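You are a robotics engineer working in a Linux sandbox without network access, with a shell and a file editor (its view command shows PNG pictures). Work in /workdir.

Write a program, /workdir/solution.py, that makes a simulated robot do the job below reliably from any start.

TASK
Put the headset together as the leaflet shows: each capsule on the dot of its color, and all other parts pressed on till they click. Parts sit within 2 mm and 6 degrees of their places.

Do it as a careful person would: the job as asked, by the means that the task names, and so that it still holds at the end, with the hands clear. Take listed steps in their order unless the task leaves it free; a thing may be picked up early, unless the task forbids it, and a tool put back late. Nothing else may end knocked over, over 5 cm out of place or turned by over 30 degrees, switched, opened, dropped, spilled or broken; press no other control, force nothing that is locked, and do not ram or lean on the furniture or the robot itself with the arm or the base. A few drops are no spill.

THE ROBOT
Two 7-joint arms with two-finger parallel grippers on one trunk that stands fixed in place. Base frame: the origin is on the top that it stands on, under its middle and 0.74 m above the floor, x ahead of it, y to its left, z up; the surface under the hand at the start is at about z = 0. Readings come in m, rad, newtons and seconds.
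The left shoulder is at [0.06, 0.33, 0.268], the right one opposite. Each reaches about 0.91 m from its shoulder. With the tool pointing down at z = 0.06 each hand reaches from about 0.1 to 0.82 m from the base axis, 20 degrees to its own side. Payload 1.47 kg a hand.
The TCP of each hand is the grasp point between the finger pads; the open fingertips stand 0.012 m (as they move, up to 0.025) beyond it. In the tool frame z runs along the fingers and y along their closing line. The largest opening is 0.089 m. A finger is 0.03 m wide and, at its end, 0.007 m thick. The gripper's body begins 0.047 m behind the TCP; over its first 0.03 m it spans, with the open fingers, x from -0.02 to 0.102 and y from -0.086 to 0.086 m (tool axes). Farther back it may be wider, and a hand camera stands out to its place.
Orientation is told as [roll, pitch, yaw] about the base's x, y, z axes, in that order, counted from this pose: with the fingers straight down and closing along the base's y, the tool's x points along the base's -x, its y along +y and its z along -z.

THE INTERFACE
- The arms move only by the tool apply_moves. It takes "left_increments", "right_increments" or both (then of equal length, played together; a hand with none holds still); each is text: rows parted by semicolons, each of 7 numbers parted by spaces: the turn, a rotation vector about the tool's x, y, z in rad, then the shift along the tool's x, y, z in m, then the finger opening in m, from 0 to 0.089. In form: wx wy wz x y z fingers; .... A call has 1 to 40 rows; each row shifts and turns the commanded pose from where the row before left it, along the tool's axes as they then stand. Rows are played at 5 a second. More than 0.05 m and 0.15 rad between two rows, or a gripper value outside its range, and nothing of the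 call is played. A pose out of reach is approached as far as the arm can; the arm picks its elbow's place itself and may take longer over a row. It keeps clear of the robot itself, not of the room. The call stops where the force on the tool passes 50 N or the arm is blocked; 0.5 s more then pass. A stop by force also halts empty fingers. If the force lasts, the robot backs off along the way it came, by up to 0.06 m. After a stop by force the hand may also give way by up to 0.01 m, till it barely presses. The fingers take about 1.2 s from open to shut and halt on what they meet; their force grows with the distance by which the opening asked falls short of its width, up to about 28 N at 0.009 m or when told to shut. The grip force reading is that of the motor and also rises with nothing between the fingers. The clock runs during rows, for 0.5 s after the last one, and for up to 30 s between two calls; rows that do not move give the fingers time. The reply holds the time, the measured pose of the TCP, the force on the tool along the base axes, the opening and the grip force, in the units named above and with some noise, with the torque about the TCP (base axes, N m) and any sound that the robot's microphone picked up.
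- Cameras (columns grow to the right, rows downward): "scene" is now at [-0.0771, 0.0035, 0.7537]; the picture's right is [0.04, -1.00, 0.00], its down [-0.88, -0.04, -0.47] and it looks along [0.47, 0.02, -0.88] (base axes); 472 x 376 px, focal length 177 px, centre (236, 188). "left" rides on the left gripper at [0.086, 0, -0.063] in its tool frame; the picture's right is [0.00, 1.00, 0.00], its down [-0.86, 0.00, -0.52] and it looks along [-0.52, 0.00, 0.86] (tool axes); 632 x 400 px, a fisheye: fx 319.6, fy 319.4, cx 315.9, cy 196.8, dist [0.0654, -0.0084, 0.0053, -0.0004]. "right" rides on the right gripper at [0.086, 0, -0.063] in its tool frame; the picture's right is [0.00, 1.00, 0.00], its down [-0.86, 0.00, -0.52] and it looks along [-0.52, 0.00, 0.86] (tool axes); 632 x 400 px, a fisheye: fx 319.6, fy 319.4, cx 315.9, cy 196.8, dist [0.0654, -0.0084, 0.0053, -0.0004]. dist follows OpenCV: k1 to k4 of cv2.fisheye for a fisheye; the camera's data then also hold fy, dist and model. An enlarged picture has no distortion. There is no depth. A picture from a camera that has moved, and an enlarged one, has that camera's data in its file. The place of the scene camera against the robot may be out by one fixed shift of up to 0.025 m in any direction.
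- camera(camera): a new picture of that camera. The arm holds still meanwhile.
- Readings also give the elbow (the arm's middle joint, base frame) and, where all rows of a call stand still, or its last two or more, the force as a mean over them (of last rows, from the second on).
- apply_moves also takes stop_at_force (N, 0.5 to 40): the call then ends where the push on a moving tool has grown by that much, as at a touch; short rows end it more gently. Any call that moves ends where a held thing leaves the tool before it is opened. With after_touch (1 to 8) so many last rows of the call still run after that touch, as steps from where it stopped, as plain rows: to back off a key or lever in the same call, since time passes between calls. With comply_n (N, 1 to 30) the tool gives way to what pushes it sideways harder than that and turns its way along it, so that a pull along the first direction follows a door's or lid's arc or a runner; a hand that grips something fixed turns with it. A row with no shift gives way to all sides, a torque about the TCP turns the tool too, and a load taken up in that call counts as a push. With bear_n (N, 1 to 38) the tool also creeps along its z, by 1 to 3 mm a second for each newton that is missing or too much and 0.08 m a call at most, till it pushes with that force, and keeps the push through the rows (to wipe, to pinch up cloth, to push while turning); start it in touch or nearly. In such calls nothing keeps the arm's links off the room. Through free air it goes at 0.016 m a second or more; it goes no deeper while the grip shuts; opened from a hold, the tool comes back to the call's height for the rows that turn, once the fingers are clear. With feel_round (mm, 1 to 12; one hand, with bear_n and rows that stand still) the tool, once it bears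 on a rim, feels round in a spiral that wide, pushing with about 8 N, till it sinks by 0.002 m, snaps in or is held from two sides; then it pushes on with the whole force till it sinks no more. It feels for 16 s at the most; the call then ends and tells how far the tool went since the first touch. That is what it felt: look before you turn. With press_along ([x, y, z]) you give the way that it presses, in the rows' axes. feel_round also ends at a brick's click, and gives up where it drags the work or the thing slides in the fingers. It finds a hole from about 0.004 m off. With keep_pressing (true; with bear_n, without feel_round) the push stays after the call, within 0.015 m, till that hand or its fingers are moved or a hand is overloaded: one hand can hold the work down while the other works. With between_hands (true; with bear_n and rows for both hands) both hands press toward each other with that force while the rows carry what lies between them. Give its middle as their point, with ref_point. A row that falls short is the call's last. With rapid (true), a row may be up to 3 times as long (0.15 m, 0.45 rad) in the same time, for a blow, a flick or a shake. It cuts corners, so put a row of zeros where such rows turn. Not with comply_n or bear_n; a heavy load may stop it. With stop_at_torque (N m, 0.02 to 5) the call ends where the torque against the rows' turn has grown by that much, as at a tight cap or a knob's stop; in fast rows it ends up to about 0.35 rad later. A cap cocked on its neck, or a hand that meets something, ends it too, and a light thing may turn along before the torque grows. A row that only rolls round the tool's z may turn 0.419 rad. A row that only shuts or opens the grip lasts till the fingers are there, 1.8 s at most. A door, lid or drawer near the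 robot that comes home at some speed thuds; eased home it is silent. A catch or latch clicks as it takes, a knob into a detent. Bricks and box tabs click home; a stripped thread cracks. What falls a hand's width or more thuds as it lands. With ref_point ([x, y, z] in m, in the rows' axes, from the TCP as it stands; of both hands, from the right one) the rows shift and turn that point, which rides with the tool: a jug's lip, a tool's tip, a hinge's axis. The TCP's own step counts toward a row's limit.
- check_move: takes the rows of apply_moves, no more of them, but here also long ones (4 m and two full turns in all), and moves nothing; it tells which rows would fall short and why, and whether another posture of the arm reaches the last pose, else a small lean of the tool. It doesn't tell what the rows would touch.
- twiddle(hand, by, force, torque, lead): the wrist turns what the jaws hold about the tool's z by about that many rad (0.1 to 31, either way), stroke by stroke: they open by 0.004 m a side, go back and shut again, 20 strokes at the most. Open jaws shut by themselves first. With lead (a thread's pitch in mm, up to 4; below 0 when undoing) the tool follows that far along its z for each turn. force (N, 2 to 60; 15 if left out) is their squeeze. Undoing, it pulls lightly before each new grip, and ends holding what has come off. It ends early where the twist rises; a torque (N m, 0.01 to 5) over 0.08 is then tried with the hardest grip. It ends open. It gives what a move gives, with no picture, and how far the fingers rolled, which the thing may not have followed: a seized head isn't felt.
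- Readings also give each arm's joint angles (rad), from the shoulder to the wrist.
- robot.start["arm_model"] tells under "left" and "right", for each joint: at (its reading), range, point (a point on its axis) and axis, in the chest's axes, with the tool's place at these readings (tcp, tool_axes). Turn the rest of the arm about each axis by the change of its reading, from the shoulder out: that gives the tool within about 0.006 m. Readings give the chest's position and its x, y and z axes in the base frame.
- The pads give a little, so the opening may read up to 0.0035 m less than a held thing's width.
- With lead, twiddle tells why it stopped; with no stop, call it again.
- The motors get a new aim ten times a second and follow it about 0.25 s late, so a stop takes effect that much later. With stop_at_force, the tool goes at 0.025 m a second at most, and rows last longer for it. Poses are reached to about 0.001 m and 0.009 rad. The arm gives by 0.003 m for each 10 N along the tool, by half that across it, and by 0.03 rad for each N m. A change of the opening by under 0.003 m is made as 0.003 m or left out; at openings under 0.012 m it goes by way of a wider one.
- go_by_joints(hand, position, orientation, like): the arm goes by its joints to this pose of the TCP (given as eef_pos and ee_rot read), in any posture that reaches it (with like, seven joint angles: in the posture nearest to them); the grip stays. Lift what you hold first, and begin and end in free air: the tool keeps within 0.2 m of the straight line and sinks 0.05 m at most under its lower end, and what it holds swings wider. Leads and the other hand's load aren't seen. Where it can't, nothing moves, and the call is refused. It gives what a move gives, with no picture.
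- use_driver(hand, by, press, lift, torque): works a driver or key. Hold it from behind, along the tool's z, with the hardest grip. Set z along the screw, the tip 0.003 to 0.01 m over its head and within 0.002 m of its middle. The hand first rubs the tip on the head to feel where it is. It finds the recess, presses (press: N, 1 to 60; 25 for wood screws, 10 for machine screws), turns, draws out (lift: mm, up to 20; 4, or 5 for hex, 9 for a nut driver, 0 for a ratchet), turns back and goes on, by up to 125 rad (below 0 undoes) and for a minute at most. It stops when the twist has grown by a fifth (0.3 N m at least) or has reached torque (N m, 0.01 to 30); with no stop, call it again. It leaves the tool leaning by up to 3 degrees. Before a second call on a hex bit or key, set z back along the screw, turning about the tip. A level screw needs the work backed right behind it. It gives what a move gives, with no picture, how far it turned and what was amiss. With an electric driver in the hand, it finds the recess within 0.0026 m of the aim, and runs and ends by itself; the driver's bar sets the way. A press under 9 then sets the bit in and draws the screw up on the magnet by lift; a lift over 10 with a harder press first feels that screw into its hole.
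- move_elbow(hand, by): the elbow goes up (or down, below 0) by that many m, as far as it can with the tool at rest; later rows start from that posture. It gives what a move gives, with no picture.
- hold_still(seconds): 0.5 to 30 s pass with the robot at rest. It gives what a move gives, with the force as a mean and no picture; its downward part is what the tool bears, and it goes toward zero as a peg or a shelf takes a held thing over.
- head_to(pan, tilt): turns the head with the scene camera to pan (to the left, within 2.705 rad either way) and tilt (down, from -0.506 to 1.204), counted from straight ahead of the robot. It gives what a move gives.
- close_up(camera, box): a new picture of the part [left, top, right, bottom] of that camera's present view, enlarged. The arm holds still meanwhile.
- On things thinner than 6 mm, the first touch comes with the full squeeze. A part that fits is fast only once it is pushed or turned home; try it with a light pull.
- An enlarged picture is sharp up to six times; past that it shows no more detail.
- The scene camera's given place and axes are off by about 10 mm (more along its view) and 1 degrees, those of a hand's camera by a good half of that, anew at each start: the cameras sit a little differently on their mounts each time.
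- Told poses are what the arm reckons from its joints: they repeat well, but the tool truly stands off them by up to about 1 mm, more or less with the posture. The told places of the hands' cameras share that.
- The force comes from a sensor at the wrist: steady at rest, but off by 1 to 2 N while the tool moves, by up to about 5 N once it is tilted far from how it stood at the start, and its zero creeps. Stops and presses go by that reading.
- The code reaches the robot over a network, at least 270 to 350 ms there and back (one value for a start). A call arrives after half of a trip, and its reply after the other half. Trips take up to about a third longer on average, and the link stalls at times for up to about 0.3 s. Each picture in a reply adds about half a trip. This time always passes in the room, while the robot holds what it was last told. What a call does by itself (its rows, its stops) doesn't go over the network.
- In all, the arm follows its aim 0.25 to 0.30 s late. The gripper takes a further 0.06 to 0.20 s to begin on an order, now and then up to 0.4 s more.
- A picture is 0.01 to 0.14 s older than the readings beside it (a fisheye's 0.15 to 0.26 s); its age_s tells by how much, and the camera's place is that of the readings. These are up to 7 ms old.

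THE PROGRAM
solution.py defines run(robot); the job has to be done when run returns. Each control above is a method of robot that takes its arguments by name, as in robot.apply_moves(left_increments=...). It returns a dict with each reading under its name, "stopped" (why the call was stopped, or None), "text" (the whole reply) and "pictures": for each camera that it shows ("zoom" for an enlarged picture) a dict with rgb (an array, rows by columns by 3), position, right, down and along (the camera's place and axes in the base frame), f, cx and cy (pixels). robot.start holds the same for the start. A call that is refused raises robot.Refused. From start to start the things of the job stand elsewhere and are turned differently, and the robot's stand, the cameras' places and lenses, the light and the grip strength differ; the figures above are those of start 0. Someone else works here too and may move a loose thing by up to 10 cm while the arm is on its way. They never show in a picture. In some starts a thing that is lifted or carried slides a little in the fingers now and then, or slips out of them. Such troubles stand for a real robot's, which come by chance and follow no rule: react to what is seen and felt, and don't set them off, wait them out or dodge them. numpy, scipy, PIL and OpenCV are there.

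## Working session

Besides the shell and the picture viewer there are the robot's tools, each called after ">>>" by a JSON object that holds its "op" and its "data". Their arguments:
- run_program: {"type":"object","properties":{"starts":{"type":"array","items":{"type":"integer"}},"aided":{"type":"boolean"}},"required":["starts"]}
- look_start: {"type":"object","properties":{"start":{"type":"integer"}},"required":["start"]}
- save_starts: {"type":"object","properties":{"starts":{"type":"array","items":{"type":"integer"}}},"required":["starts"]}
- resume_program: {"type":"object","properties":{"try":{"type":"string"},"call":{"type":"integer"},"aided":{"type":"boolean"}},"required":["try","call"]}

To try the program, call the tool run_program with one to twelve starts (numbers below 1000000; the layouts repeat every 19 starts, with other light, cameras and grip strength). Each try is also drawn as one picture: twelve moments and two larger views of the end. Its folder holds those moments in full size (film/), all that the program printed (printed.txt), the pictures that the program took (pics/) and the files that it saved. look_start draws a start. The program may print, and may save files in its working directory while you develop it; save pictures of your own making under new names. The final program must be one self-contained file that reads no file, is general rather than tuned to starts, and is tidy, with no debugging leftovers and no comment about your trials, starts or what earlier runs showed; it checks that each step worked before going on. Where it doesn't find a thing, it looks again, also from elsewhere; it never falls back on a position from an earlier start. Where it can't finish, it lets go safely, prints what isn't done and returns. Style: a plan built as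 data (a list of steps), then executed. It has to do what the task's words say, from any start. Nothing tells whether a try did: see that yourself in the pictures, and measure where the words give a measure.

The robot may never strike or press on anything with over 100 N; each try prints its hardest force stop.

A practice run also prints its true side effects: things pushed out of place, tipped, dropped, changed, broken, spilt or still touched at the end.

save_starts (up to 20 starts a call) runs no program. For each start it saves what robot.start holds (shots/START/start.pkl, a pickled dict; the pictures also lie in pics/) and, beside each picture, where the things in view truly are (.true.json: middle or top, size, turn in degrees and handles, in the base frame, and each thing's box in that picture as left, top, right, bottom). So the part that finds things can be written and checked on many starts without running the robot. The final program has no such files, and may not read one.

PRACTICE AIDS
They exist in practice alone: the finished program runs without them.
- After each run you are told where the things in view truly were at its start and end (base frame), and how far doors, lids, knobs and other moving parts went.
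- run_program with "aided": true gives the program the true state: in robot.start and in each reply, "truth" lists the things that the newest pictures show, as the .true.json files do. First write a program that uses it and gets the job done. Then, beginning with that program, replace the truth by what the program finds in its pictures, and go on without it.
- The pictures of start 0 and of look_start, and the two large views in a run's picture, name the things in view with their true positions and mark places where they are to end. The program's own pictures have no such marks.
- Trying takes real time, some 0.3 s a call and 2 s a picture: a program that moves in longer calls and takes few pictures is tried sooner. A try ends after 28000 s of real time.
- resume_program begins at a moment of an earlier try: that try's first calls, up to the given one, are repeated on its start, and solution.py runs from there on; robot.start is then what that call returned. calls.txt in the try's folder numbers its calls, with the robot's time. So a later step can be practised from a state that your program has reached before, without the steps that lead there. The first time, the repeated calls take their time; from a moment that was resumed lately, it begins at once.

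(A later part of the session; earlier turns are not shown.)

View /tmp/a.png

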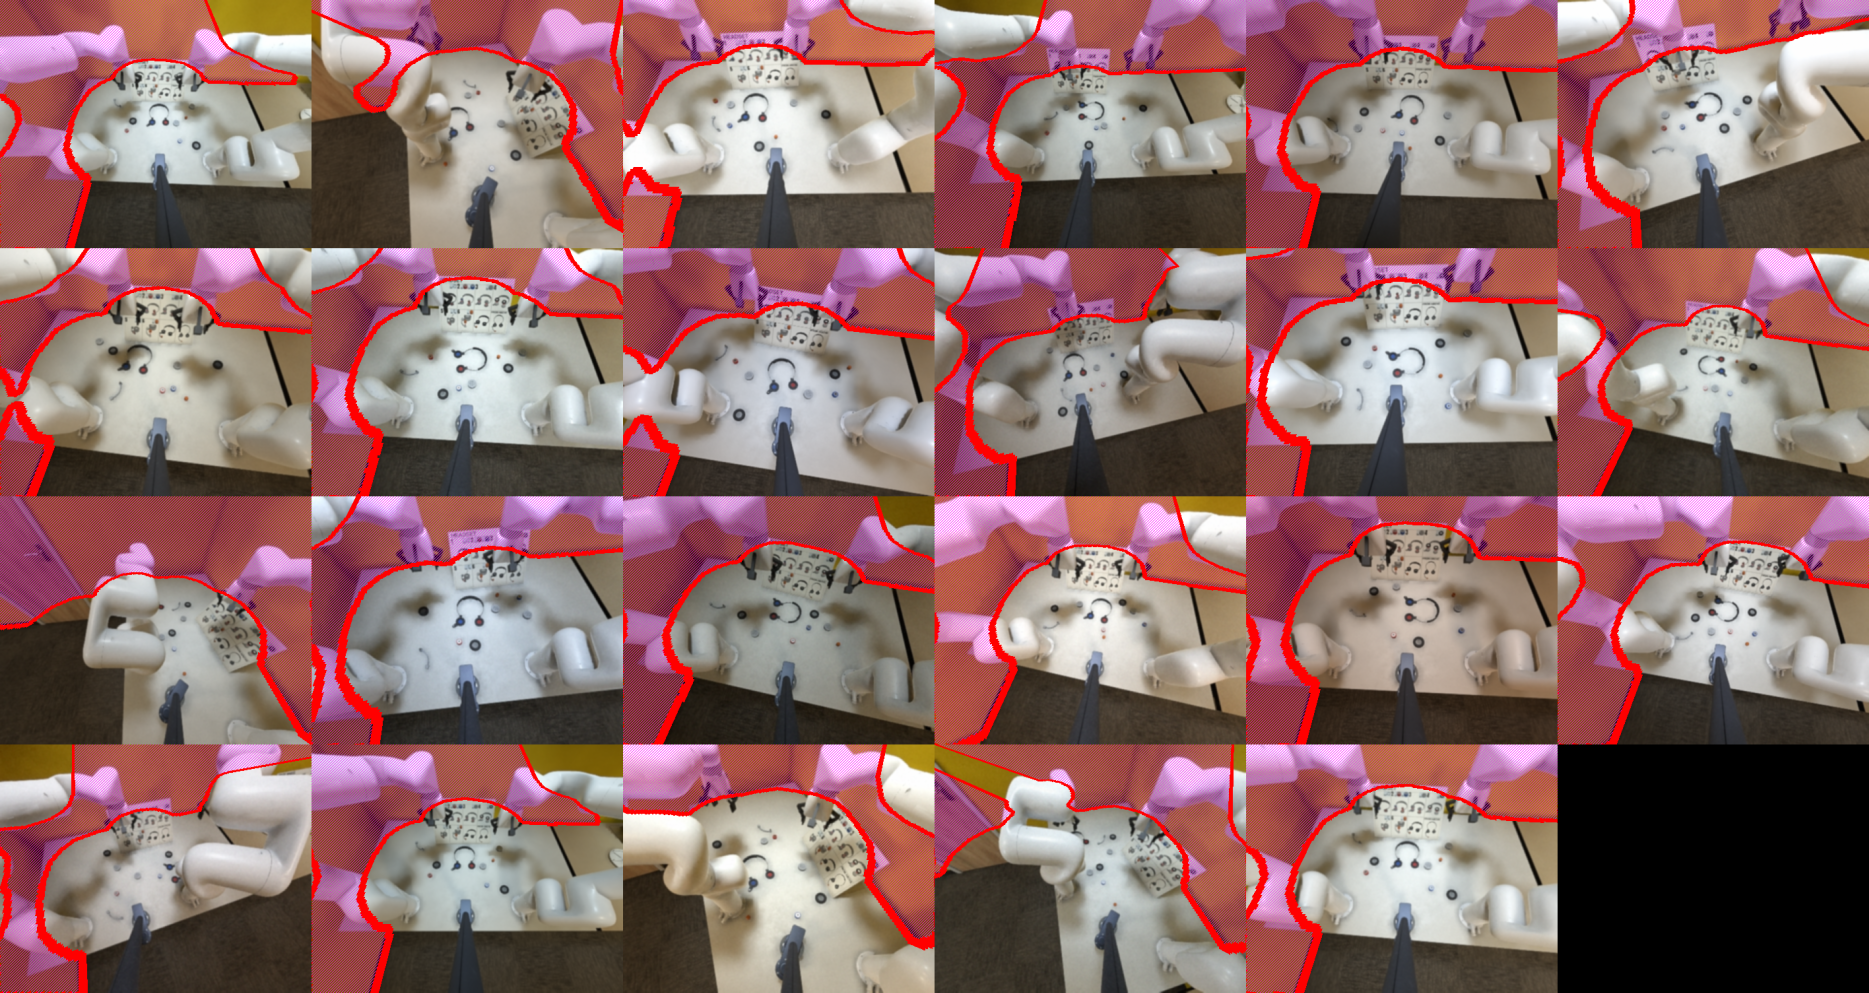

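```bash
cd /workdir; wc -l src/*.py; cat src/s1_geom.py src/s2_fit.py
```

```text
  232 src/s1_geom.py
  219 src/s2_fit.py
  114 src/s3_parts.py
  217 src/s4_hand.py
   72 src/s5_room.py
  854 total
import itertools
import math
from collections import namedtuple

import cv2
import numpy as np
from scipy.optimize import least_squares
from scipy.spatial.transform import Rotation

# ----------------------------------------------------------------------------
# Geometry (millimetres and radians throughout)
# ----------------------------------------------------------------------------

UP = np.array([0.0, 0.0, 1.0])


def unit(v):
    return v / (np.linalg.norm(v, axis=-1, keepdims=True) + 1e-12)


def wrap(angle):
    return (angle + np.pi) % (2 * np.pi) - np.pi


def turn(rotvec):
    return Rotation.from_rotvec(rotvec).as_matrix()


def radial(angles):
    return np.stack([np.cos(angles), np.sin(angles), np.zeros_like(angles)], -1)


def thinned(rows, most):
    """At most so many of the rows, evenly picked from the first to the last."""
    return rows[np.linspace(0, len(rows) - 1, min(most, len(rows))).round().astype(int)]


def circle(radius, height, count=16):
    return radial(np.arange(count) * 2 * np.pi / count) * radius + UP * height


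def rectangle(x, y, half_x, half_y):
    return [(x - half_x, y - half_y), (x + half_x, y - half_y),
            (x + half_x, y + half_y), (x - half_x, y + half_y)]


def rounded(half_width, bottom, top, radius):
    """The outline of a rectangle whose two lower corners are rounded."""
    arc = radial(np.radians([0, 45, 90]))[:, :2] * radius
    corner = [half_width - radius, -bottom - radius] + arc
    return np.vstack([corner * [-1, -1], corner[::-1] * [1, -1],
                      [(half_width, top), (-half_width, top)]])


def strip(line, half_width):
    """The outline of a band of even width along a polyline."""
    line = np.array(line, float)
    side = unit(np.gradient(line, axis=0))[:, ::-1] * [-half_width, half_width]
    return np.vstack([line - side, (line + side)[::-1]])


def in_polygon(polygon, x, y):
    inside = np.zeros(len(x), bool)
    for (x0, y0), (x1, y1) in zip(polygon, np.roll(polygon, -1, 0)):
        if y0 != y1:
            inside ^= ((y0 > y) != (y1 > y)) & (x < x0 + (y - y0) * (x1 - x0) / (y1 - y0))
    return inside


def segment_gap(points, a, b):
    """How far the points are from the stretch between a and b."""
    share = np.clip((points - a) @ (b - a) / ((b - a) @ (b - a) + 1e-9), 0, 1)
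    return np.linalg.norm(points - a - np.multiply.outer(share, b - a), axis=-1)


def post_gap(points, posts):
    """How far each point is from the nearest upright post (x, y, radius, top)."""
    gap = np.full(points.shape[:-1], np.inf)
    x, y, z = np.moveaxis(points, -1, 0)
    for post_x, post_y, radius, top in posts:
        gap = np.minimum(gap, np.maximum(np.hypot(x - post_x, y - post_y) - radius, z - top))
    return gap


class Pose:
    """A rigid placement: calling it maps points from its own axes outward."""

    def __init__(self, p=(0, 0, 0), R=None):
        self.p = np.array(p, float)
        self.R = np.eye(3) if R is None else R

    @staticmethod
    def level(p, yaw=0.0):
        return Pose(p, turn(UP * yaw))

    @staticmethod
    def leaning(p, yaw, lean):
        return Pose(p, turn(UP * yaw) @ turn([0, lean, 0]))

    def __call__(self, points):
        return np.asarray(points, float) @ self.R.T + self.p

    def __mul__(self, other):
        return Pose(self(other.p), self.R @ other.R)

    def inverse(self):
        return Pose(-self.p @ self.R, self.R.T)

    def shifted(self, by):
        return Pose(self.p + by, self.R)

    def nudged(self, step, axes=None):
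        """Shifted by step[:3] and turned in place by step[3:], both given in `axes`."""
        axes = np.eye(3) if axes is None else axes
        return Pose(self.p + axes @ step[:3], turn(axes @ step[3:]) @ self.R)

    @property
    def yaw(self):
        return math.atan2(self.R[1, 0] - self.R[0, 1], self.R[0, 0] + self.R[1, 1])

    @property
    def tilt(self):
        return math.acos(np.clip(self.R[2, 2], -1, 1))


class Shape:
    """Solids, and sample points on the edges that they show in a picture.

    A row of `edges` holds: point, tangent, the normals of the two faces that
    meet there, and whether it is a crease (or else shows only as an outline).
    """

    def __init__(self):
        self.edges = np.zeros((0, 13))
        self.solids = []

    def _add(self, points, tangent, normal_a, normal_b, crease):
        columns = [np.broadcast_to(unit(np.asarray(v, float)), points.shape)
                   for v in (tangent, normal_a, normal_b)]
        flag = np.full((len(points), 1), float(crease))
        self.edges = np.vstack([self.edges, np.hstack([points, *columns, flag])])
        return self

    def line(self, a, b, normal_a=UP, normal_b=UP, crease=True, gap=1.5):
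        a, b = np.array(a, float), np.array(b, float)
        count = max(1, round(np.linalg.norm(b - a) / gap))
        share = (np.arange(count)[:, None] + 0.5) / count
        return self._add(a + share * (b - a), b - a, normal_a, normal_b, crease)

    def ring(self, r, z, at=(0, 0), count=72, face_a=(0, 1), face_b=(0, 1), crease=True):
        out = radial((np.arange(count) + 0.5) * 2 * np.pi / count)
        return self._add(out * r + [*at, z], np.cross(UP, out), out * face_a[0] + UP * face_a[1],
                         out * face_b[0] + UP * face_b[1], crease)

    def lathe(self, profile, at=(0, 0), smooth=(), count=72):
        """A turned solid from its counter-clockwise (radius, height) profile."""
        profile = np.array(profile, float)
        run = np.roll(profile, -1, 0) - profile
        face = unit(run[:, ::-1] * [1, -1])
        angles = np.arange(count) * 2 * np.pi / count
        for i, (r, z) in enumerate(profile):
            if r > 0:
                self.ring(r, z, at, count, face[i - 1], face[i], i not in smooth)
            if abs(run[i, 1]) > 2 and r + run[i, 0] > 0:
                levels = max(2, round(abs(run[i, 1]) / 1.5))
                facets = [radial(angles + s * np.pi / count) * face[i, 0] + UP * face[i, 1]
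                          for s in (-1, 1)]
                for share in (np.arange(levels) + 0.5) / levels:
                    side_r, side_z = profile[i] + share * run[i]
                    self._add(radial(angles) * side_r + [*at, side_z],
                              radial(angles) * run[i, 0] + UP * run[i, 1], *facets, False)
        self.solids.append((profile, np.array(at, float), None))
        return self

    def prism(self, outline, bottom, top, gap=1.5):
        """An upright solid from its counter-clockwise outline."""
        outline = np.array(outline, float)
        following = np.roll(outline, -1, 0)
        face = unit(np.cross(np.c_[following - outline, np.zeros(len(outline))], UP))
        for i, (a, b) in enumerate(zip(outline, following)):
            self.line([*a, top], [*b, top], face[i], UP, gap=gap)
            self.line([*a, bottom], [*b, bottom], face[i], -UP, gap=gap)
            self.line([*a, bottom], [*a, top], face[i - 1], face[i],
                      face[i - 1] @ face[i] < 0.6, gap)
        self.solids.append((outline, None, (bottom, top)))
        return self

    def join(self, other, at=(0, 0, 0), edges=True):
        """Takes in another shape, shifted; without its edges it only hides things."""
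        at = np.array(at, float)
        if edges:
            self.edges = np.vstack([self.edges, other.edges + np.r_[at, np.zeros(10)]])
        for polygon, axis, span in other.solids:
            if span is None:
                self.solids.append((polygon + [0, at[2]], axis + at[:2], None))
            else:
                self.solids.append((polygon + at[:2], None, np.add(span, at[2])))
        return self

    def contains(self, points):
        inside = np.zeros(points.shape[:-1], bool)
        x, y, z = np.moveaxis(points, -1, 0)
        for polygon, axis, span in self.solids:
            if span is None:
                a, b, near = np.hypot(x - axis[0], y - axis[1]) + 1e-6, z, True
            else:
                a, b, near = x, y, (z > span[0]) & (z < span[1])
            low, high = polygon.min(0), polygon.max(0)
            near = near & (a > low[0]) & (a < high[0]) & (b > low[1]) & (b < high[1])
            if near.any():
                inside[near] |= in_polygon(polygon, a[near], b[near])
        return inside

    def hides(self, points, eye, steps):
        rays = points[:, None] + unit(eye - points)[:, None] * steps[:, None]
        return self.contains(rays).any(1)

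    def around(self, centre, radius):
        """The part near `centre`, which becomes its origin."""
        shape = Shape().join(self, -np.array(centre, float))
        shape.edges = shape.edges[np.hypot(*shape.edges[:, :2].T) < radius]
        return shape

    def seen_from(self, eye, most=2000):
        """The points and tangents of the edges that show from `eye`."""
        e = self.edges
        sight = eye - e[:, :3]
        front_a, front_b = (sight * e[:, 6:9]).sum(1) > 0, (sight * e[:, 9:12]).sum(1) > 0
        e = thinned(e[(front_a ^ front_b) | (front_a & (e[:, 12] > 0))], most)
        lifted = e[:, :3] + 0.15 * unit(e[:, 6:9] + e[:, 9:12])
        e = e[~self.hides(lifted, eye, np.r_[0, np.geomspace(0.4, 60, 28)])]
        return e[:, :3], e[:, 3:6]
# ----------------------------------------------------------------------------
# Pictures, and fitting a shape's edges to them
# ----------------------------------------------------------------------------

def told_place(picture):
    axes = np.column_stack([picture["right"], picture["down"], picture["along"]])
    return Pose(np.array(picture["position"]) * 1000, Rotation.from_matrix(axes).as_matrix())


def straightened(picture, f=230, size=(800, 520)):
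    """A fisheye picture as a pinhole camera would have taken it."""
    def matrix(focal, cx, cy):
        return np.array([[focal, 0, cx], [0, focal, cy], [0, 0, 1.0]])
    cx, cy = size[0] / 2, size[1] / 2
    maps = cv2.fisheye.initUndistortRectifyMap(
        matrix(picture["f"], picture["cx"], picture["cy"]), np.array(picture["dist"]),
        np.eye(3), matrix(f, cx, cy), size, cv2.CV_32FC1)
    rgb = cv2.remap(picture["rgb"], *maps, cv2.INTER_LINEAR)
    return dict(picture, rgb=rgb, f=f, cx=cx, cy=cy)


def doubled(directions):
    """Unit directions at twice their angle, so that opposite ones come out alike."""
    x, y = directions.T.astype(np.float32)
    return np.c_[x * x - y * y, 2 * x * y]


def sample(image, pixels):
    return cv2.remap(image, pixels.astype(np.float32), None, cv2.INTER_CUBIC,
                     borderMode=cv2.BORDER_REPLICATE)


def in_sight(eye, spots, gap, height):
    """Whether the lines from spots on the table to the eye stay clear of solids so high."""
    shares = np.linspace(0, min(1, height / eye[2]), 4 if height < 50 else 10)
    return np.all([gap(spots + share * (eye - spots)) > 3 for share in shares], axis=0)


class View:
    """An undistorted picture, the camera's place, and the placed shapes that block its sight."""

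    def __init__(self, picture, place, blockers=()):
        self.place, self.blockers = place, list(blockers)
        self.f, self.centre = picture["f"], np.array([picture["cx"], picture["cy"]])
        self.image = cv2.GaussianBlur(picture["rgb"].astype(np.float32), (0, 0), 1.0)
        self.size = np.array(self.image.shape[1::-1])
        gradient = sum(way * cv2.Sobel(self.image, cv2.CV_32F, dx, 1 - dx) / 8
                       for way, dx in ((1, 1), (1j, 0)))
        power = (abs(gradient) ** 2).sum(2)
        level = cv2.GaussianBlur(self.image.mean(2), (0, 0), 3) + 10
        self.grain = math.sqrt(np.percentile(power, 35))
        # The edge direction as a doubled angle, with a length that saturates with contrast.
        field = (gradient ** 2).sum(2) / (power + (0.012 * level) ** 2 + (2 * self.grain) ** 2)
        self._fields = {0: np.dstack([field.real, field.imag]).astype(np.float32)}

    def project(self, points):
        q = (points - self.place.p) @ self.place.R
        return q[..., :2] / np.maximum(q[..., 2:], 1) * self.f + self.centre

    def within(self, pixels, margin=3):
        return ((pixels > margin) & (pixels < self.size - 1 - margin)).all(-1)

    def scale(self, point):
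        """Pixels per millimetre at a point."""
        return self.f / np.linalg.norm(point - self.place.p)

    def field(self, blur):
        level = max(0, round(2 * math.log2(max(blur, 1e-3))))
        if level not in self._fields:
            self._fields[level] = cv2.GaussianBlur(self._fields[0], (0, 0), 2 ** (level / 2))
        return self._fields[level]

    def colour(self, points):
        pixels = np.clip(self.project(points).round().astype(int), 0, self.size - 1)
        return np.median(self.image[pixels[:, 1], pixels[:, 0]], axis=0)

    def on_table(self, pixels):
        """The points of the table's plane that the pixels show."""
        flat = (pixels - self.centre) / self.f
        rays = np.concatenate([flat, np.ones_like(flat[..., :1])], -1) @ self.place.R.T
        return self.place.p + rays * self.place.p[2] / np.maximum(-rays[..., 2:], 1e-3)

    def blank(self, gap, height):
        """Drops the edges wherever the line of sight meets a solid that `gap` tells of."""
        pixels = np.dstack(np.meshgrid(*(np.arange(2, n, 4) for n in self.size)))
        free = in_sight(self.place.p, self.on_table(pixels), gap, height).astype(np.float32)
        self._fields = {0: self._fields[0] * cv2.resize(free, tuple(self.size.tolist()))[..., None]}

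    def outline(self, shape, pose, most=2000):
        """The shape's edges that nothing known hides: points and tangents, in its own axes."""
        points, tangents = shape.seen_from(pose.inverse()(self.place.p), most)
        for blocker, place in self.blockers:
            into = place.inverse()
            free = ~blocker.hides(into(pose(points)), into(self.place.p), np.arange(0, 150, 2.5))
            points, tangents = points[free], tangents[free]
        return points, tangents

    def trace(self, points, tangents, pose):
        """Edge points in the picture, with the edges' unit normals."""
        pixels = self.project(pose(points))
        along = unit(self.project(pose(points + 0.1 * tangents)) - pixels)
        return pixels, along[:, ::-1] * [-1, 1]

    def agreement(self, points, tangents, pose, shifts, blur):
        """How well the picture's edges follow an outline, at each shift of its pose."""
        if len(points) < 12:
            return np.zeros(len(shifts))
        _, normals = self.trace(points, tangents, pose)
        q = ((pose(points) - self.place.p) @ self.place.R).astype(np.float32)
        q = q + (shifts @ self.place.R).astype(np.float32)[:, None]
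        pixels = q[..., :2] * (self.f / np.maximum(q[..., 2:], 1)) + self.centre.astype(np.float32)
        field = self.field(blur * self.scale(pose.p))
        values = np.concatenate([cv2.remap(field, pixels[i:i + 30000], None, cv2.INTER_LINEAR)
                                 for i in range(0, len(shifts), 30000)])
        return values.reshape(len(shifts), -1) @ doubled(normals).ravel() / len(points)

    def nearest_edges(self, pixels, normals, reach):
        """How far along each normal the likeliest edge lies, and how clear it is (0 to 1)."""
        offsets = np.arange(-reach - 1, reach + 1.01, 0.5)
        across = pixels[:, None] + normals[:, None] * offsets[:, None]
        profile = sum(sample(self.image, across + t * normals[:, None, ::-1] * [1, -1])
                      for t in (-2, 0, 2)) / 3
        slope = np.linalg.norm(profile[:, 2:] - profile[:, :-2], axis=2)
        before, at, after = slope[:, :-2], slope[:, 1:-1], slope[:, 2:]
        clear = (sample(self.field(0), across[:, 2:-2]) * doubled(normals)[:, None]).sum(2)
        clear = np.clip(clear, 0, 1) * ((at > before) & (at >= after))
        offsets = offsets[2:-2]
        best = (np.arange(len(pixels)), (clear * np.exp(-2 * (offsets / reach) ** 2)).argmax(1))
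        bend = np.minimum((before - 2 * at + after)[best], -1e-6)
        between = np.clip(0.25 * (before - after)[best] / bend, -0.5, 0.5)
        return offsets[best[1]] + between, clear[best]

    def misses(self, shape, pose, axes, reach):
        """For each edge point in view: how the six pose values move it, its miss, its clarity."""
        points, tangents = self.outline(shape, pose)
        pixels, normals = self.trace(points, tangents, pose)
        inside = self.within(pixels)
        if not inside.any():
            return np.zeros((0, 8))
        points, pixels, normals = points[inside], pixels[inside], normals[inside]
        slopes = [((self.project(pose.nudged(1e-4 * e, axes)(points)) - pixels) * normals).sum(1)
                  / 1e-4 for e in np.eye(6)]
        return np.column_stack([*slopes, *self.nearest_edges(pixels, normals, reach)])


Fit = namedtuple("Fit", "pose quality count")


class Match:
    """Finds the one pose of shapes that are each seen in a view of their own.

    Shifts and turns are counted in `axes`; by `lever` a turn is weighed against a shift.
    """

    def __init__(self, *sights, lever=20.0, axes=np.eye(3)):
        self.sights, self.lever, self.axes = sights, lever, axes

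    def scores(self, pose, shifts, blur):
        """The likeliest of the shifts, and how well the pictures agree with each."""
        outlines = [(view, *view.outline(shape, pose, 300)) for view, shape in self.sights]
        for most in (48, 300)[len(shifts) < 600:]:
            scores = sum(view.agreement(thinned(points, most), thinned(tangents, most), pose,
                                        shifts, blur) for view, points, tangents in outlines)
            best = np.argsort(-scores)[:600]
            shifts, scores = shifts[best], scores[best]
        return shifts, scores

    def search(self, pose, spans, step, keep=1):
        """The best poses on a grid of +-spans about `pose` (three shifts, three turns)."""
        pitches = [step] * 3 + [step / self.lever] * 3
        ticks = [np.arange(-round(span / pitch), round(span / pitch) + 1) * pitch
                 for span, pitch in zip(spans, pitches)]
        grid = np.array(list(itertools.product(*ticks[:3]))) @ self.axes.T
        found = []
        for rotvec in itertools.product(*ticks[3:]):
            turned = pose.nudged(np.r_[0, 0, 0, rotvec], self.axes)
            shifts, scores = self.scores(turned, grid, 0.55 * step)
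            for _ in range(keep):
                best = scores.argmax()
                found.append((scores[best], turned.shifted(shifts[best])))
                scores[np.linalg.norm(shifts - shifts[best], axis=1) < 2.5 * step] = -1
        return [pose for _, pose in sorted(found, key=lambda item: -item[0])[:keep]]

    def refine(self, pose, freedom, reaches=(8, 5, 3, 2.5)):
        """Draws the pose onto the pictures' edges; `freedom` says how far each of the six may go.

        The quality is the share of the edges in view that the pictures bear out.
        """
        freedom = np.maximum(freedom, 1e-6)
        total = np.zeros(6)
        for reach in reaches:
            rows = np.vstack([view.misses(shape, pose, self.axes, reach)
                              for view, shape in self.sights])
            if len(rows) < 12:
                return Fit(pose, 0.0, 0)
            slopes, offsets, clear = rows[:, :6], rows[:, 6], rows[:, 7]
            step = np.zeros(6)
            for _ in range(6):
                weight = clear / (1 + ((offsets - slopes @ step) / (0.35 * reach)) ** 2) ** 2 / 4
                step = np.linalg.solve(
                    slopes.T @ (slopes * weight[:, None]) + np.diag(freedom ** -2),
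                    slopes.T @ (weight * offsets) - total / freedom ** 2)
            pose, total = pose.nudged(step, self.axes), total + step
        miss = offsets - slopes @ step
        return Fit(pose, float(np.mean(clear * np.exp(-0.5 * (miss / 0.9) ** 2))), len(rows))

    def locate(self, guess, spans, freedom, step=2.0, tries=3):
        """Searches about a guess, from coarse to fine, and returns the best fit."""
        fits = []
        loose = np.array(spans) > 0
        for pose in self.search(guess, spans, step, tries):
            fine = step
            while fine * max(view.scale(pose.p) for view, _ in self.sights) > 5:
                fine /= 2
                pose, = self.search(pose, loose * np.repeat([3 * fine, 2 * fine / self.lever], 3), fine)
            fits.append(self.refine(pose, freedom))
        return max(fits, key=lambda fit: fit.quality * min(fit.count, 200))
```

```bash
cd /workdir; cat src/s3_parts.py src/s4_hand.py
```

```text
# ----------------------------------------------------------------------------
# The headset. The frame's origin lies between its cups, y runs toward the band;
# a loose part's origin is the middle of its underside (for the boom, of its block).
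# ----------------------------------------------------------------------------

CUPS = [(-50, 0), (50, 0)]
PEG = (-84, -27)
PIN = (52.1, -73.7)
BOOM_ARM = [(0, -6), (1.2, -23.06), (6.76, -39.17), (16.84, -53.59), (32.54, -65.91), (46.02, -71.26)]

CAPSULE_SHAPE = (Shape().lathe([(0, 0), (14, 0), (14, 15.9), (13, 16.9), (0, 16.9)])
                 .ring(10.5, 17.05).ring(4.1, 17.05, count=36))
GRILLE_SHAPE = Shape().lathe([(0, 0), (23.5, 0), (23.5, 15.1), (22, 16.6), (0, 16.6)])
CUSHION_SHAPE = Shape().lathe(
    [(24, 0), (27, 0), (27.93, 4.44), (28.69, 8.82), (28.13, 12.48), (27.16, 15.06), (25.2, 16.6),
     (22, 17), (19, 16.6), (16.53, 15.33), (15.36, 12.44), (15.75, 8.29), (24, 8.29)],
    smooth=range(2, 11))
FOAM_SHAPE = Shape().lathe([(0, 0), (9.5, 0), (10.45, 13.75), (9.55, 17.5), (8.45, 20.55),
                            (6.85, 22.3), (4.5, 23.4), (0, 23.4)], smooth=range(2, 7))
BOOM_SHAPE = (Shape().prism(rectangle(0, 0, 7.9, 7.9), 0, 12.45, 0.9)
              .prism(strip(BOOM_ARM, 3), 0.2, 8.65)
              .lathe([(0, 0), (8.5, 0), (8.5, 9), (7.5, 10), (4.5, 10), (4.5, 23), (3.5, 24),
                      (0, 24)], PIN, count=36))


def on_band(first, last, count, radius=73.0):
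    """Points along the band between two angles (degrees)."""
    return radial(np.radians(np.linspace(first, last, count)))[:, :2] * radius + [0, 88]


def frame_shape():
    shape = Shape().prism(strip(on_band(6, 174, 15), 2.5), 0, 18, 4)
    shape.prism(strip(on_band(52, 128, 7, 67.8), 2.7), 3, 15, 4)
    shape.prism([(-72.2, -5.1), (-89.7, -20.15), (-92.1, -23.5), (-92.8, -28), (-90.9, -32.6),
                 (-86.6, -35.65), (-81.45, -35.7), (-59.05, -20.6)], 0, 2.75, 1.1)
    shape.prism(rectangle(*PEG, 3.8, 2.35), 2.75, 9.7, 0.7)
    for cup in CUPS:
        shape.lathe([(0, 1.8), (25.45, 1.8), (25.45, 8.7), (20, 8.9), (20, 12.7), (18.8, 13.9),
                     (15.45, 13.9), (14.45, 12.9), (14.45, 5.1), (0, 5.1)], cup)
        shape.ring(11, 5.15, cup).prism(rectangle(cup[0], 29.7, 7.8, 9.7), 0.8, 7.8)
    return shape


def posts_along(line, count, radius, top):
    line = np.array(line, float)
    at = np.linspace(0, len(line) - 1, count)
    xs, ys = (np.interp(at, np.arange(len(line)), values) for values in line.T)
    return [(x, y, radius, top) for x, y in zip(xs, ys)]


# A way to grip a thing: the middle of the pads (x, y, height of the fingertips), the hand's
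# yaws (None for any), the thing's width there, and the opening to ask for.
Hold = namedtuple("Hold", "at yaws width squeeze")
# How a part goes on: the height of its underside when it is home, the height from which it is
# lowered straight, where the fingertips press, how wide apart, and with which forces in turn.
Mounting = namedtuple("Mounting", "home lead press_at press_opening forces")
# `patch` lies where the thing has its colour; `posts` fill the room that it takes up.
# `lever` is about half its length, or 0 if it is round. It is mounted in its first hold.
Kind = namedtuple("Kind", "name shape colour patch posts lever holds mounting")

ACROSS = (-np.pi / 2, np.pi / 2)
FIRM = (24, 32, 38)


def capsule(colour):
    return Kind(f"{colour} capsule", CAPSULE_SHAPE, colour, circle(12.2, 16.9), [(0, 0, 14, 17)], 0,
                [Hold((0, 0, 10), None, 28, 16)], Mounting(5.1, 12, None, None, ()))


BLUE_CAPSULE, RED_CAPSULE = capsule("blue"), capsule("red")
GRILLE = Kind("grille", GRILLE_SHAPE, "grey", circle(19, 16.6), [(0, 0, 23.5, 16.7)], 0,
              [Hold((0, 0, 6), None, 47, 35)], Mounting(9.0, 9, (0, 0, 16.6), 20, FIRM))
CUSHION = Kind("cushion", CUSHION_SHAPE, "black", circle(22, 17), [(0, 0, 28.7, 17)], 0,
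               [Hold((0, 0, 5), None, 57.4, 54.5)], Mounting(19.0, 10, (0, 0, 17), 36, FIRM))
BOOM = Kind("boom", BOOM_SHAPE, None, None,
            [(0, 0, 9.5, 12.5), (*PIN, 8.5, 10), (*PIN, 4.5, 24), *posts_along(BOOM_ARM, 16, 3.3, 8.7)],
            45, [Hold((0, -17, 2), ACROSS, 15.8, 0), Hold((*PIN, 2), None, 17, 0)],
            Mounting(2.8, 10, (0, -8, 12.45), 0, FIRM))
FOAM = Kind("foam", FOAM_SHAPE, "orange", circle(4, 23.4), [(0, 0, 10.5, 23.5)], 0,
            [Hold((0, 0, 4), None, 20.9, 19.5)], Mounting(12.8, 17, (0, 0, 23.4), 0, (9, 16, 24)))
FRAME = Kind("frame", frame_shape(), None, None,
             [(*PEG, 9, 10), (-73, -17, 11, 3), *posts_along(on_band(-45, 225, 19), 48, 4, 18),
              *posts_along(on_band(52, 128, 7, 68), 12, 4, 15),
              *((x, y, radius, 14) for x, _ in CUPS for y, radius in ((0, 25.5), (30, 12)))],
             80, [Hold((*on_band(angle, angle, 1, radius)[0], 3), np.radians(angle) + np.array(ACROSS),
                       width, 0)
                  for angle, radius, width in ((90, 69.5, 12), (28, 72, 7), (152, 72, 7))], None)


def colour_name(colour, table):
    """What a colour is called, judged against the table's colour close by."""
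    red, green, blue = colour / table
    if min(red, green, blue) > 0.55 * max(red, green, blue) or max(red, green, blue) < 0.2:
        return "black" if green < 0.42 else "grey"
    if blue > red:
        return "blue"
    return "red" if green - blue < 0.18 * (red - blue) else "orange"


class Thing:
    """A thing on the table; its pose is None while it has yet to be found."""

    def __init__(self, kind):
        self.kind, self.shape, self.own_posts = kind, kind.shape, np.array(kind.posts, float)
        self.pose = None

    def posts(self, pose=None):
        tops = (pose or self.pose)(np.c_[self.own_posts[:, :2], self.own_posts[:, 3]])
        return np.c_[tops[:, :2], self.own_posts[:, 2], tops[:, 2]]

    def match(self, view, axes=np.eye(3)):
        return Match((view, self.shape), lever=self.kind.lever or 20, axes=axes)


# ----------------------------------------------------------------------------
# A hand. Its pose is level when the fingers point down: z up, x away from its camera.
# ----------------------------------------------------------------------------

TOOL_AXES = np.diag([-1.0, 1.0, -1.0])
WIDEST = 89.0
SIDEWAYS = Pose(R=turn([np.pi / 2, 0, 0]))
# Pad, plate and rib of a finger: half width, height over the tip, corner radius, depth from, to.
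FINGER = [(14.57, 1.14, 2.59, 0, 1.93), (15.85, 0, 3.47, 1.93, 6.96), (7.85, 9.2, 3.36, 6.96, 13.9)]


class Setback(Exception):
    """Something did not go as planned."""


def fingertips(opening):
    """How far below the grasp point the fingertips are at this opening."""
    return float(np.interp(opening, [0, 16, 28, 47, 57, 70, 89],
                           [24.4, 25.4, 25.1, 23.3, 21.7, 18.8, 12.3]))


def fingers_shape(opening, length, margin=0.0):
    """Both fingers, to be placed by SIDEWAYS; only the outline of their ends counts as edges."""
    shape, tip = Shape(), -fingertips(opening)
    for side, (half, bottom, radius, near, far) in itertools.product((-1, 1), FINGER):
        shape.prism(rounded(half + margin, tip + bottom - margin, tip + length, radius),
                    *sorted(side * (opening / 2 + np.array([near - margin, far + margin]))), 1.0)
    shape.edges = shape.edges[shape.edges[:, 1] < tip + 28]
    shape.edges[:, 12] = 0
    return shape


def hand_points(opening):
    """Points that fill out the fingers, their links, the gripper's body and the wrist."""
    tip, half = -fingertips(opening), opening / 2
    blocks = [((-16, -8, 0, 8, 16), (half, half + 7), (tip + 1, tip + 10, tip + 36)),
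              ((-8, 0, 8), (half + 14,), (tip + 9, tip + 36)),
              ((-16, 16), (half + 35,), (tip + 45,)),
              ((-102, -60, -20, 20), (0, 43, 86), (47, 77)),
              ((-110, -30, 55), (0, 65), (120, 200, 280))]
    points = np.array([p for block in blocks for p in itertools.product(*block)], float)
    return np.vstack([points, points * [1, -1, 1]])


def ball(centre, radius):
    return centre + radius * np.vstack([np.eye(3), -np.eye(3)])


class Hand:
    def __init__(self, robot, side):
        self.robot, self.side, self.reply = robot, side, robot.start
        self.asked = self.opening
        self.lens = robot.start["pictures"][side]
        self.camera = self.pose.inverse() * told_place(self.lens)
        model = robot.start["arm_model"][side]
        self.base = np.array([*model["point"][0][:2], 0]) * 1000
        self.wrist_sense = np.sign(model["axis"][6][2])
        self.clicks = 0
        self.load = None

    def reading(self, name):
        return np.array(self.reply[f"{self.side}_{name}"], float)

    @property
    def pose(self):
        return Pose(self.reading("eef_pos") * 1000,
                    Rotation.from_euler("xyz", self.reading("ee_rot")).as_matrix())

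    @property
    def opening(self):
        return float(self.reading("width")) * 1000

    def bearing(self, point):
        return math.atan2(point[1] - self.base[1], point[0] - self.base[0])

    def twist(self, pose):
        """How far the wrist is wound; at 0, its middle, the camera faces the arm's base."""
        return wrap(pose.yaw - self.bearing(pose.p) - np.pi)

    def reach(self, pose):
        """How far out from the arm's base the wrist stands."""
        return math.hypot(*(pose(UP * 270) - self.base)[:2])

    def strain(self, pose):
        """How awkward a pose is for the arm: 0 at its easiest, infinite beyond its range."""
        reach, twist = self.reach(pose), self.twist(pose)
        if not 174 < reach < 780 or abs(twist) > 2.85:
            return np.inf
        return (max(0, 250 - reach) / 45) ** 2 + (max(0, reach - 520) / 120) ** 2 + (twist / 2.2) ** 2

    def route(self, goals, stride=40):
        """Row poses through the goals, turning the way that keeps the wrist within its range."""
        at, poses = self.pose, []
        joint = self.reading("joint angles")[6] * self.wrist_sense
        wound = joint + wrap(self.twist(at) - joint)
        for goal in goals:
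            swing = wrap(self.bearing(goal.p) - self.bearing(at.p))
            spin = wrap(goal.yaw - at.yaw)
            if abs(wound + spin - swing) > max(np.pi, abs(wound) + 0.2):
                spin = self.twist(goal) - wound + swing
            wound += spin - swing
            lean, new_lean = (Rotation.from_matrix(turn(-UP * pose.yaw) @ pose.R).as_rotvec()
                              for pose in (at, goal))
            count = math.ceil(max(1, np.linalg.norm(goal.p - at.p) / stride,
                                  math.hypot(spin, np.linalg.norm(new_lean - lean)) / 0.135))
            for share in np.arange(1, count + 1) / count:
                poses.append(Pose(at.p + share * (goal.p - at.p), turn(UP * (at.yaw + share * spin))
                                  @ turn(lean + share * (new_lean - lean))))
            at = goal
        return poses

    def rows(self, poses, at, opening):
        rows = []
        for pose in poses:
            step = at.inverse() * pose
            numbers = [*TOOL_AXES @ Rotation.from_matrix(step.R).as_rotvec(),
                       *TOOL_AXES @ step.p / 1000, opening / 1000]
            rows.append(" ".join(f"{n:.6f}" for n in numbers))
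            at = pose
        return {f"{self.side}_increments": "; ".join(rows)}

    def can_follow(self, goals):
        poses = thinned(np.array(self.route(goals)), 40)
        try:
            reply = self.robot.check_move(**self.rows(poses, self.pose, self.asked))
        except self.robot.Refused:
            return False
        return "every row is in reach" in reply["text"]

    def play(self, poses, **options):
        """Plays the rows, and tells why they were stopped, if they were."""
        at = self.pose
        for i in range(0, len(poses), 40):
            self.reply = self.robot.apply_moves(**self.rows(poses[i:i + 40], at, self.asked), **options)
            self.clicks += any(word in str(self.reply.get("heard")) for word in ("snap", "click"))
            if self.reply["stopped"]:
                return self.reply["stopped"]
            at = poses[i:i + 40][-1]
        return None

    def move(self, *goals, opening=None, stride=40):
        """Moves through free air and comes to rest."""
        self.asked = self.asked if opening is None else min(opening, WIDEST)
        for _ in range(4):
            stopped = self.play(self.route(goals, stride) + [goals[-1]] * 2)
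            if not stopped and np.linalg.norm(self.pose.p - goals[-1].p) < 4:
                return
            if stopped and "left the tool" not in stopped:
                break
            goals = goals[self.leg(goals):]
        raise Setback(f"the {self.side} hand fell short ({stopped})")

    def leg(self, goals):
        """The goal that the hand is on its way to."""
        here = self.pose.p
        for i, (a, b) in enumerate(zip(goals, goals[1:])):
            if segment_gap(here, a.p, b.p) < 5:
                return i + 1
        return 0

    def grip(self, opening):
        self.asked = min(opening, WIDEST)
        for _ in range(3):
            if not self.play([self.pose]):
                return

    def feel(self, goal, force, stride=1.5):
        """Goes slowly to the goal, and tells whether a touch of this force ended the way."""
        for _ in range(3):
            stopped = self.play(self.route([goal], stride), stop_at_force=force)
            if "left the tool" not in str(stopped):
                break
        return bool(stopped)

    def line_up(self, goal):
        """Comes down onto the goal until it stands right on its plumb line."""
        for _ in range(5):
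            self.move(goal.shifted(UP * 9), goal, stride=5)
            if math.hypot(*(self.pose.p - goal.p)[:2]) < 0.35:
                return

    def picture(self, box):
        zoom = self.robot.close_up(camera=self.side, box=[int(v) for v in box])["pictures"]["zoom"]
        blockers = [(fingers_shape(self.opening, 70, 0.8), self.pose * SIDEWAYS)]
        return View(zoom, self.pose * self.camera, blockers)

    def look(self, points):
        """A close-up of the points."""
        q = (self.pose * self.camera).inverse()(points)
        angle = np.arctan2(np.hypot(q[:, 0], q[:, 1]), q[:, 2])
        angle *= 1 + sum(k * angle ** (2 * i + 2) for i, k in enumerate(self.lens["dist"]))
        pixels = unit(q[:, :2]) * angle[:, None] * self.lens["f"] + [self.lens["cx"], self.lens["cy"]]
        size = np.array(self.lens["rgb"].shape[1::-1])
        half = np.clip(np.ptp(pixels, axis=0).max() / 2, 55, size[1] / 2)
        middle = np.clip((pixels.min(0) + pixels.max(0)) / 2, half, size - half)
        return self.picture([*(middle - half), *(middle + half)])

    def calibrate(self):
        """Finds the camera's true place on the hand from the outline of the fingers."""
        fits = []
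        for opening in (40, 60, 25):
            self.grip(opening)
            self.grip(opening)
            view = self.look(self.pose(list(itertools.product(
                (-18, 18), (-opening / 2 - 22, opening / 2 + 22), (-34, 12)))))
            view.place, view.blockers = self.camera, []
            match = Match((view, fingers_shape(self.opening, 36)), axes=self.camera.R)
            fits.append(match.locate(SIDEWAYS, [20, 20, 28, 0, 0, 0],
                                     [10, 10, 15, 0.012, 0.012, 0.012], step=2.5))
            if fits[-1].quality > 0.7:
                break
        best = max(fits, key=lambda fit: fit.quality)
        if best.quality < 0.45:
            raise Setback(f"the {self.side} camera does not show its fingers")
        self.camera = SIDEWAYS * best.pose.inverse() * self.camera
```

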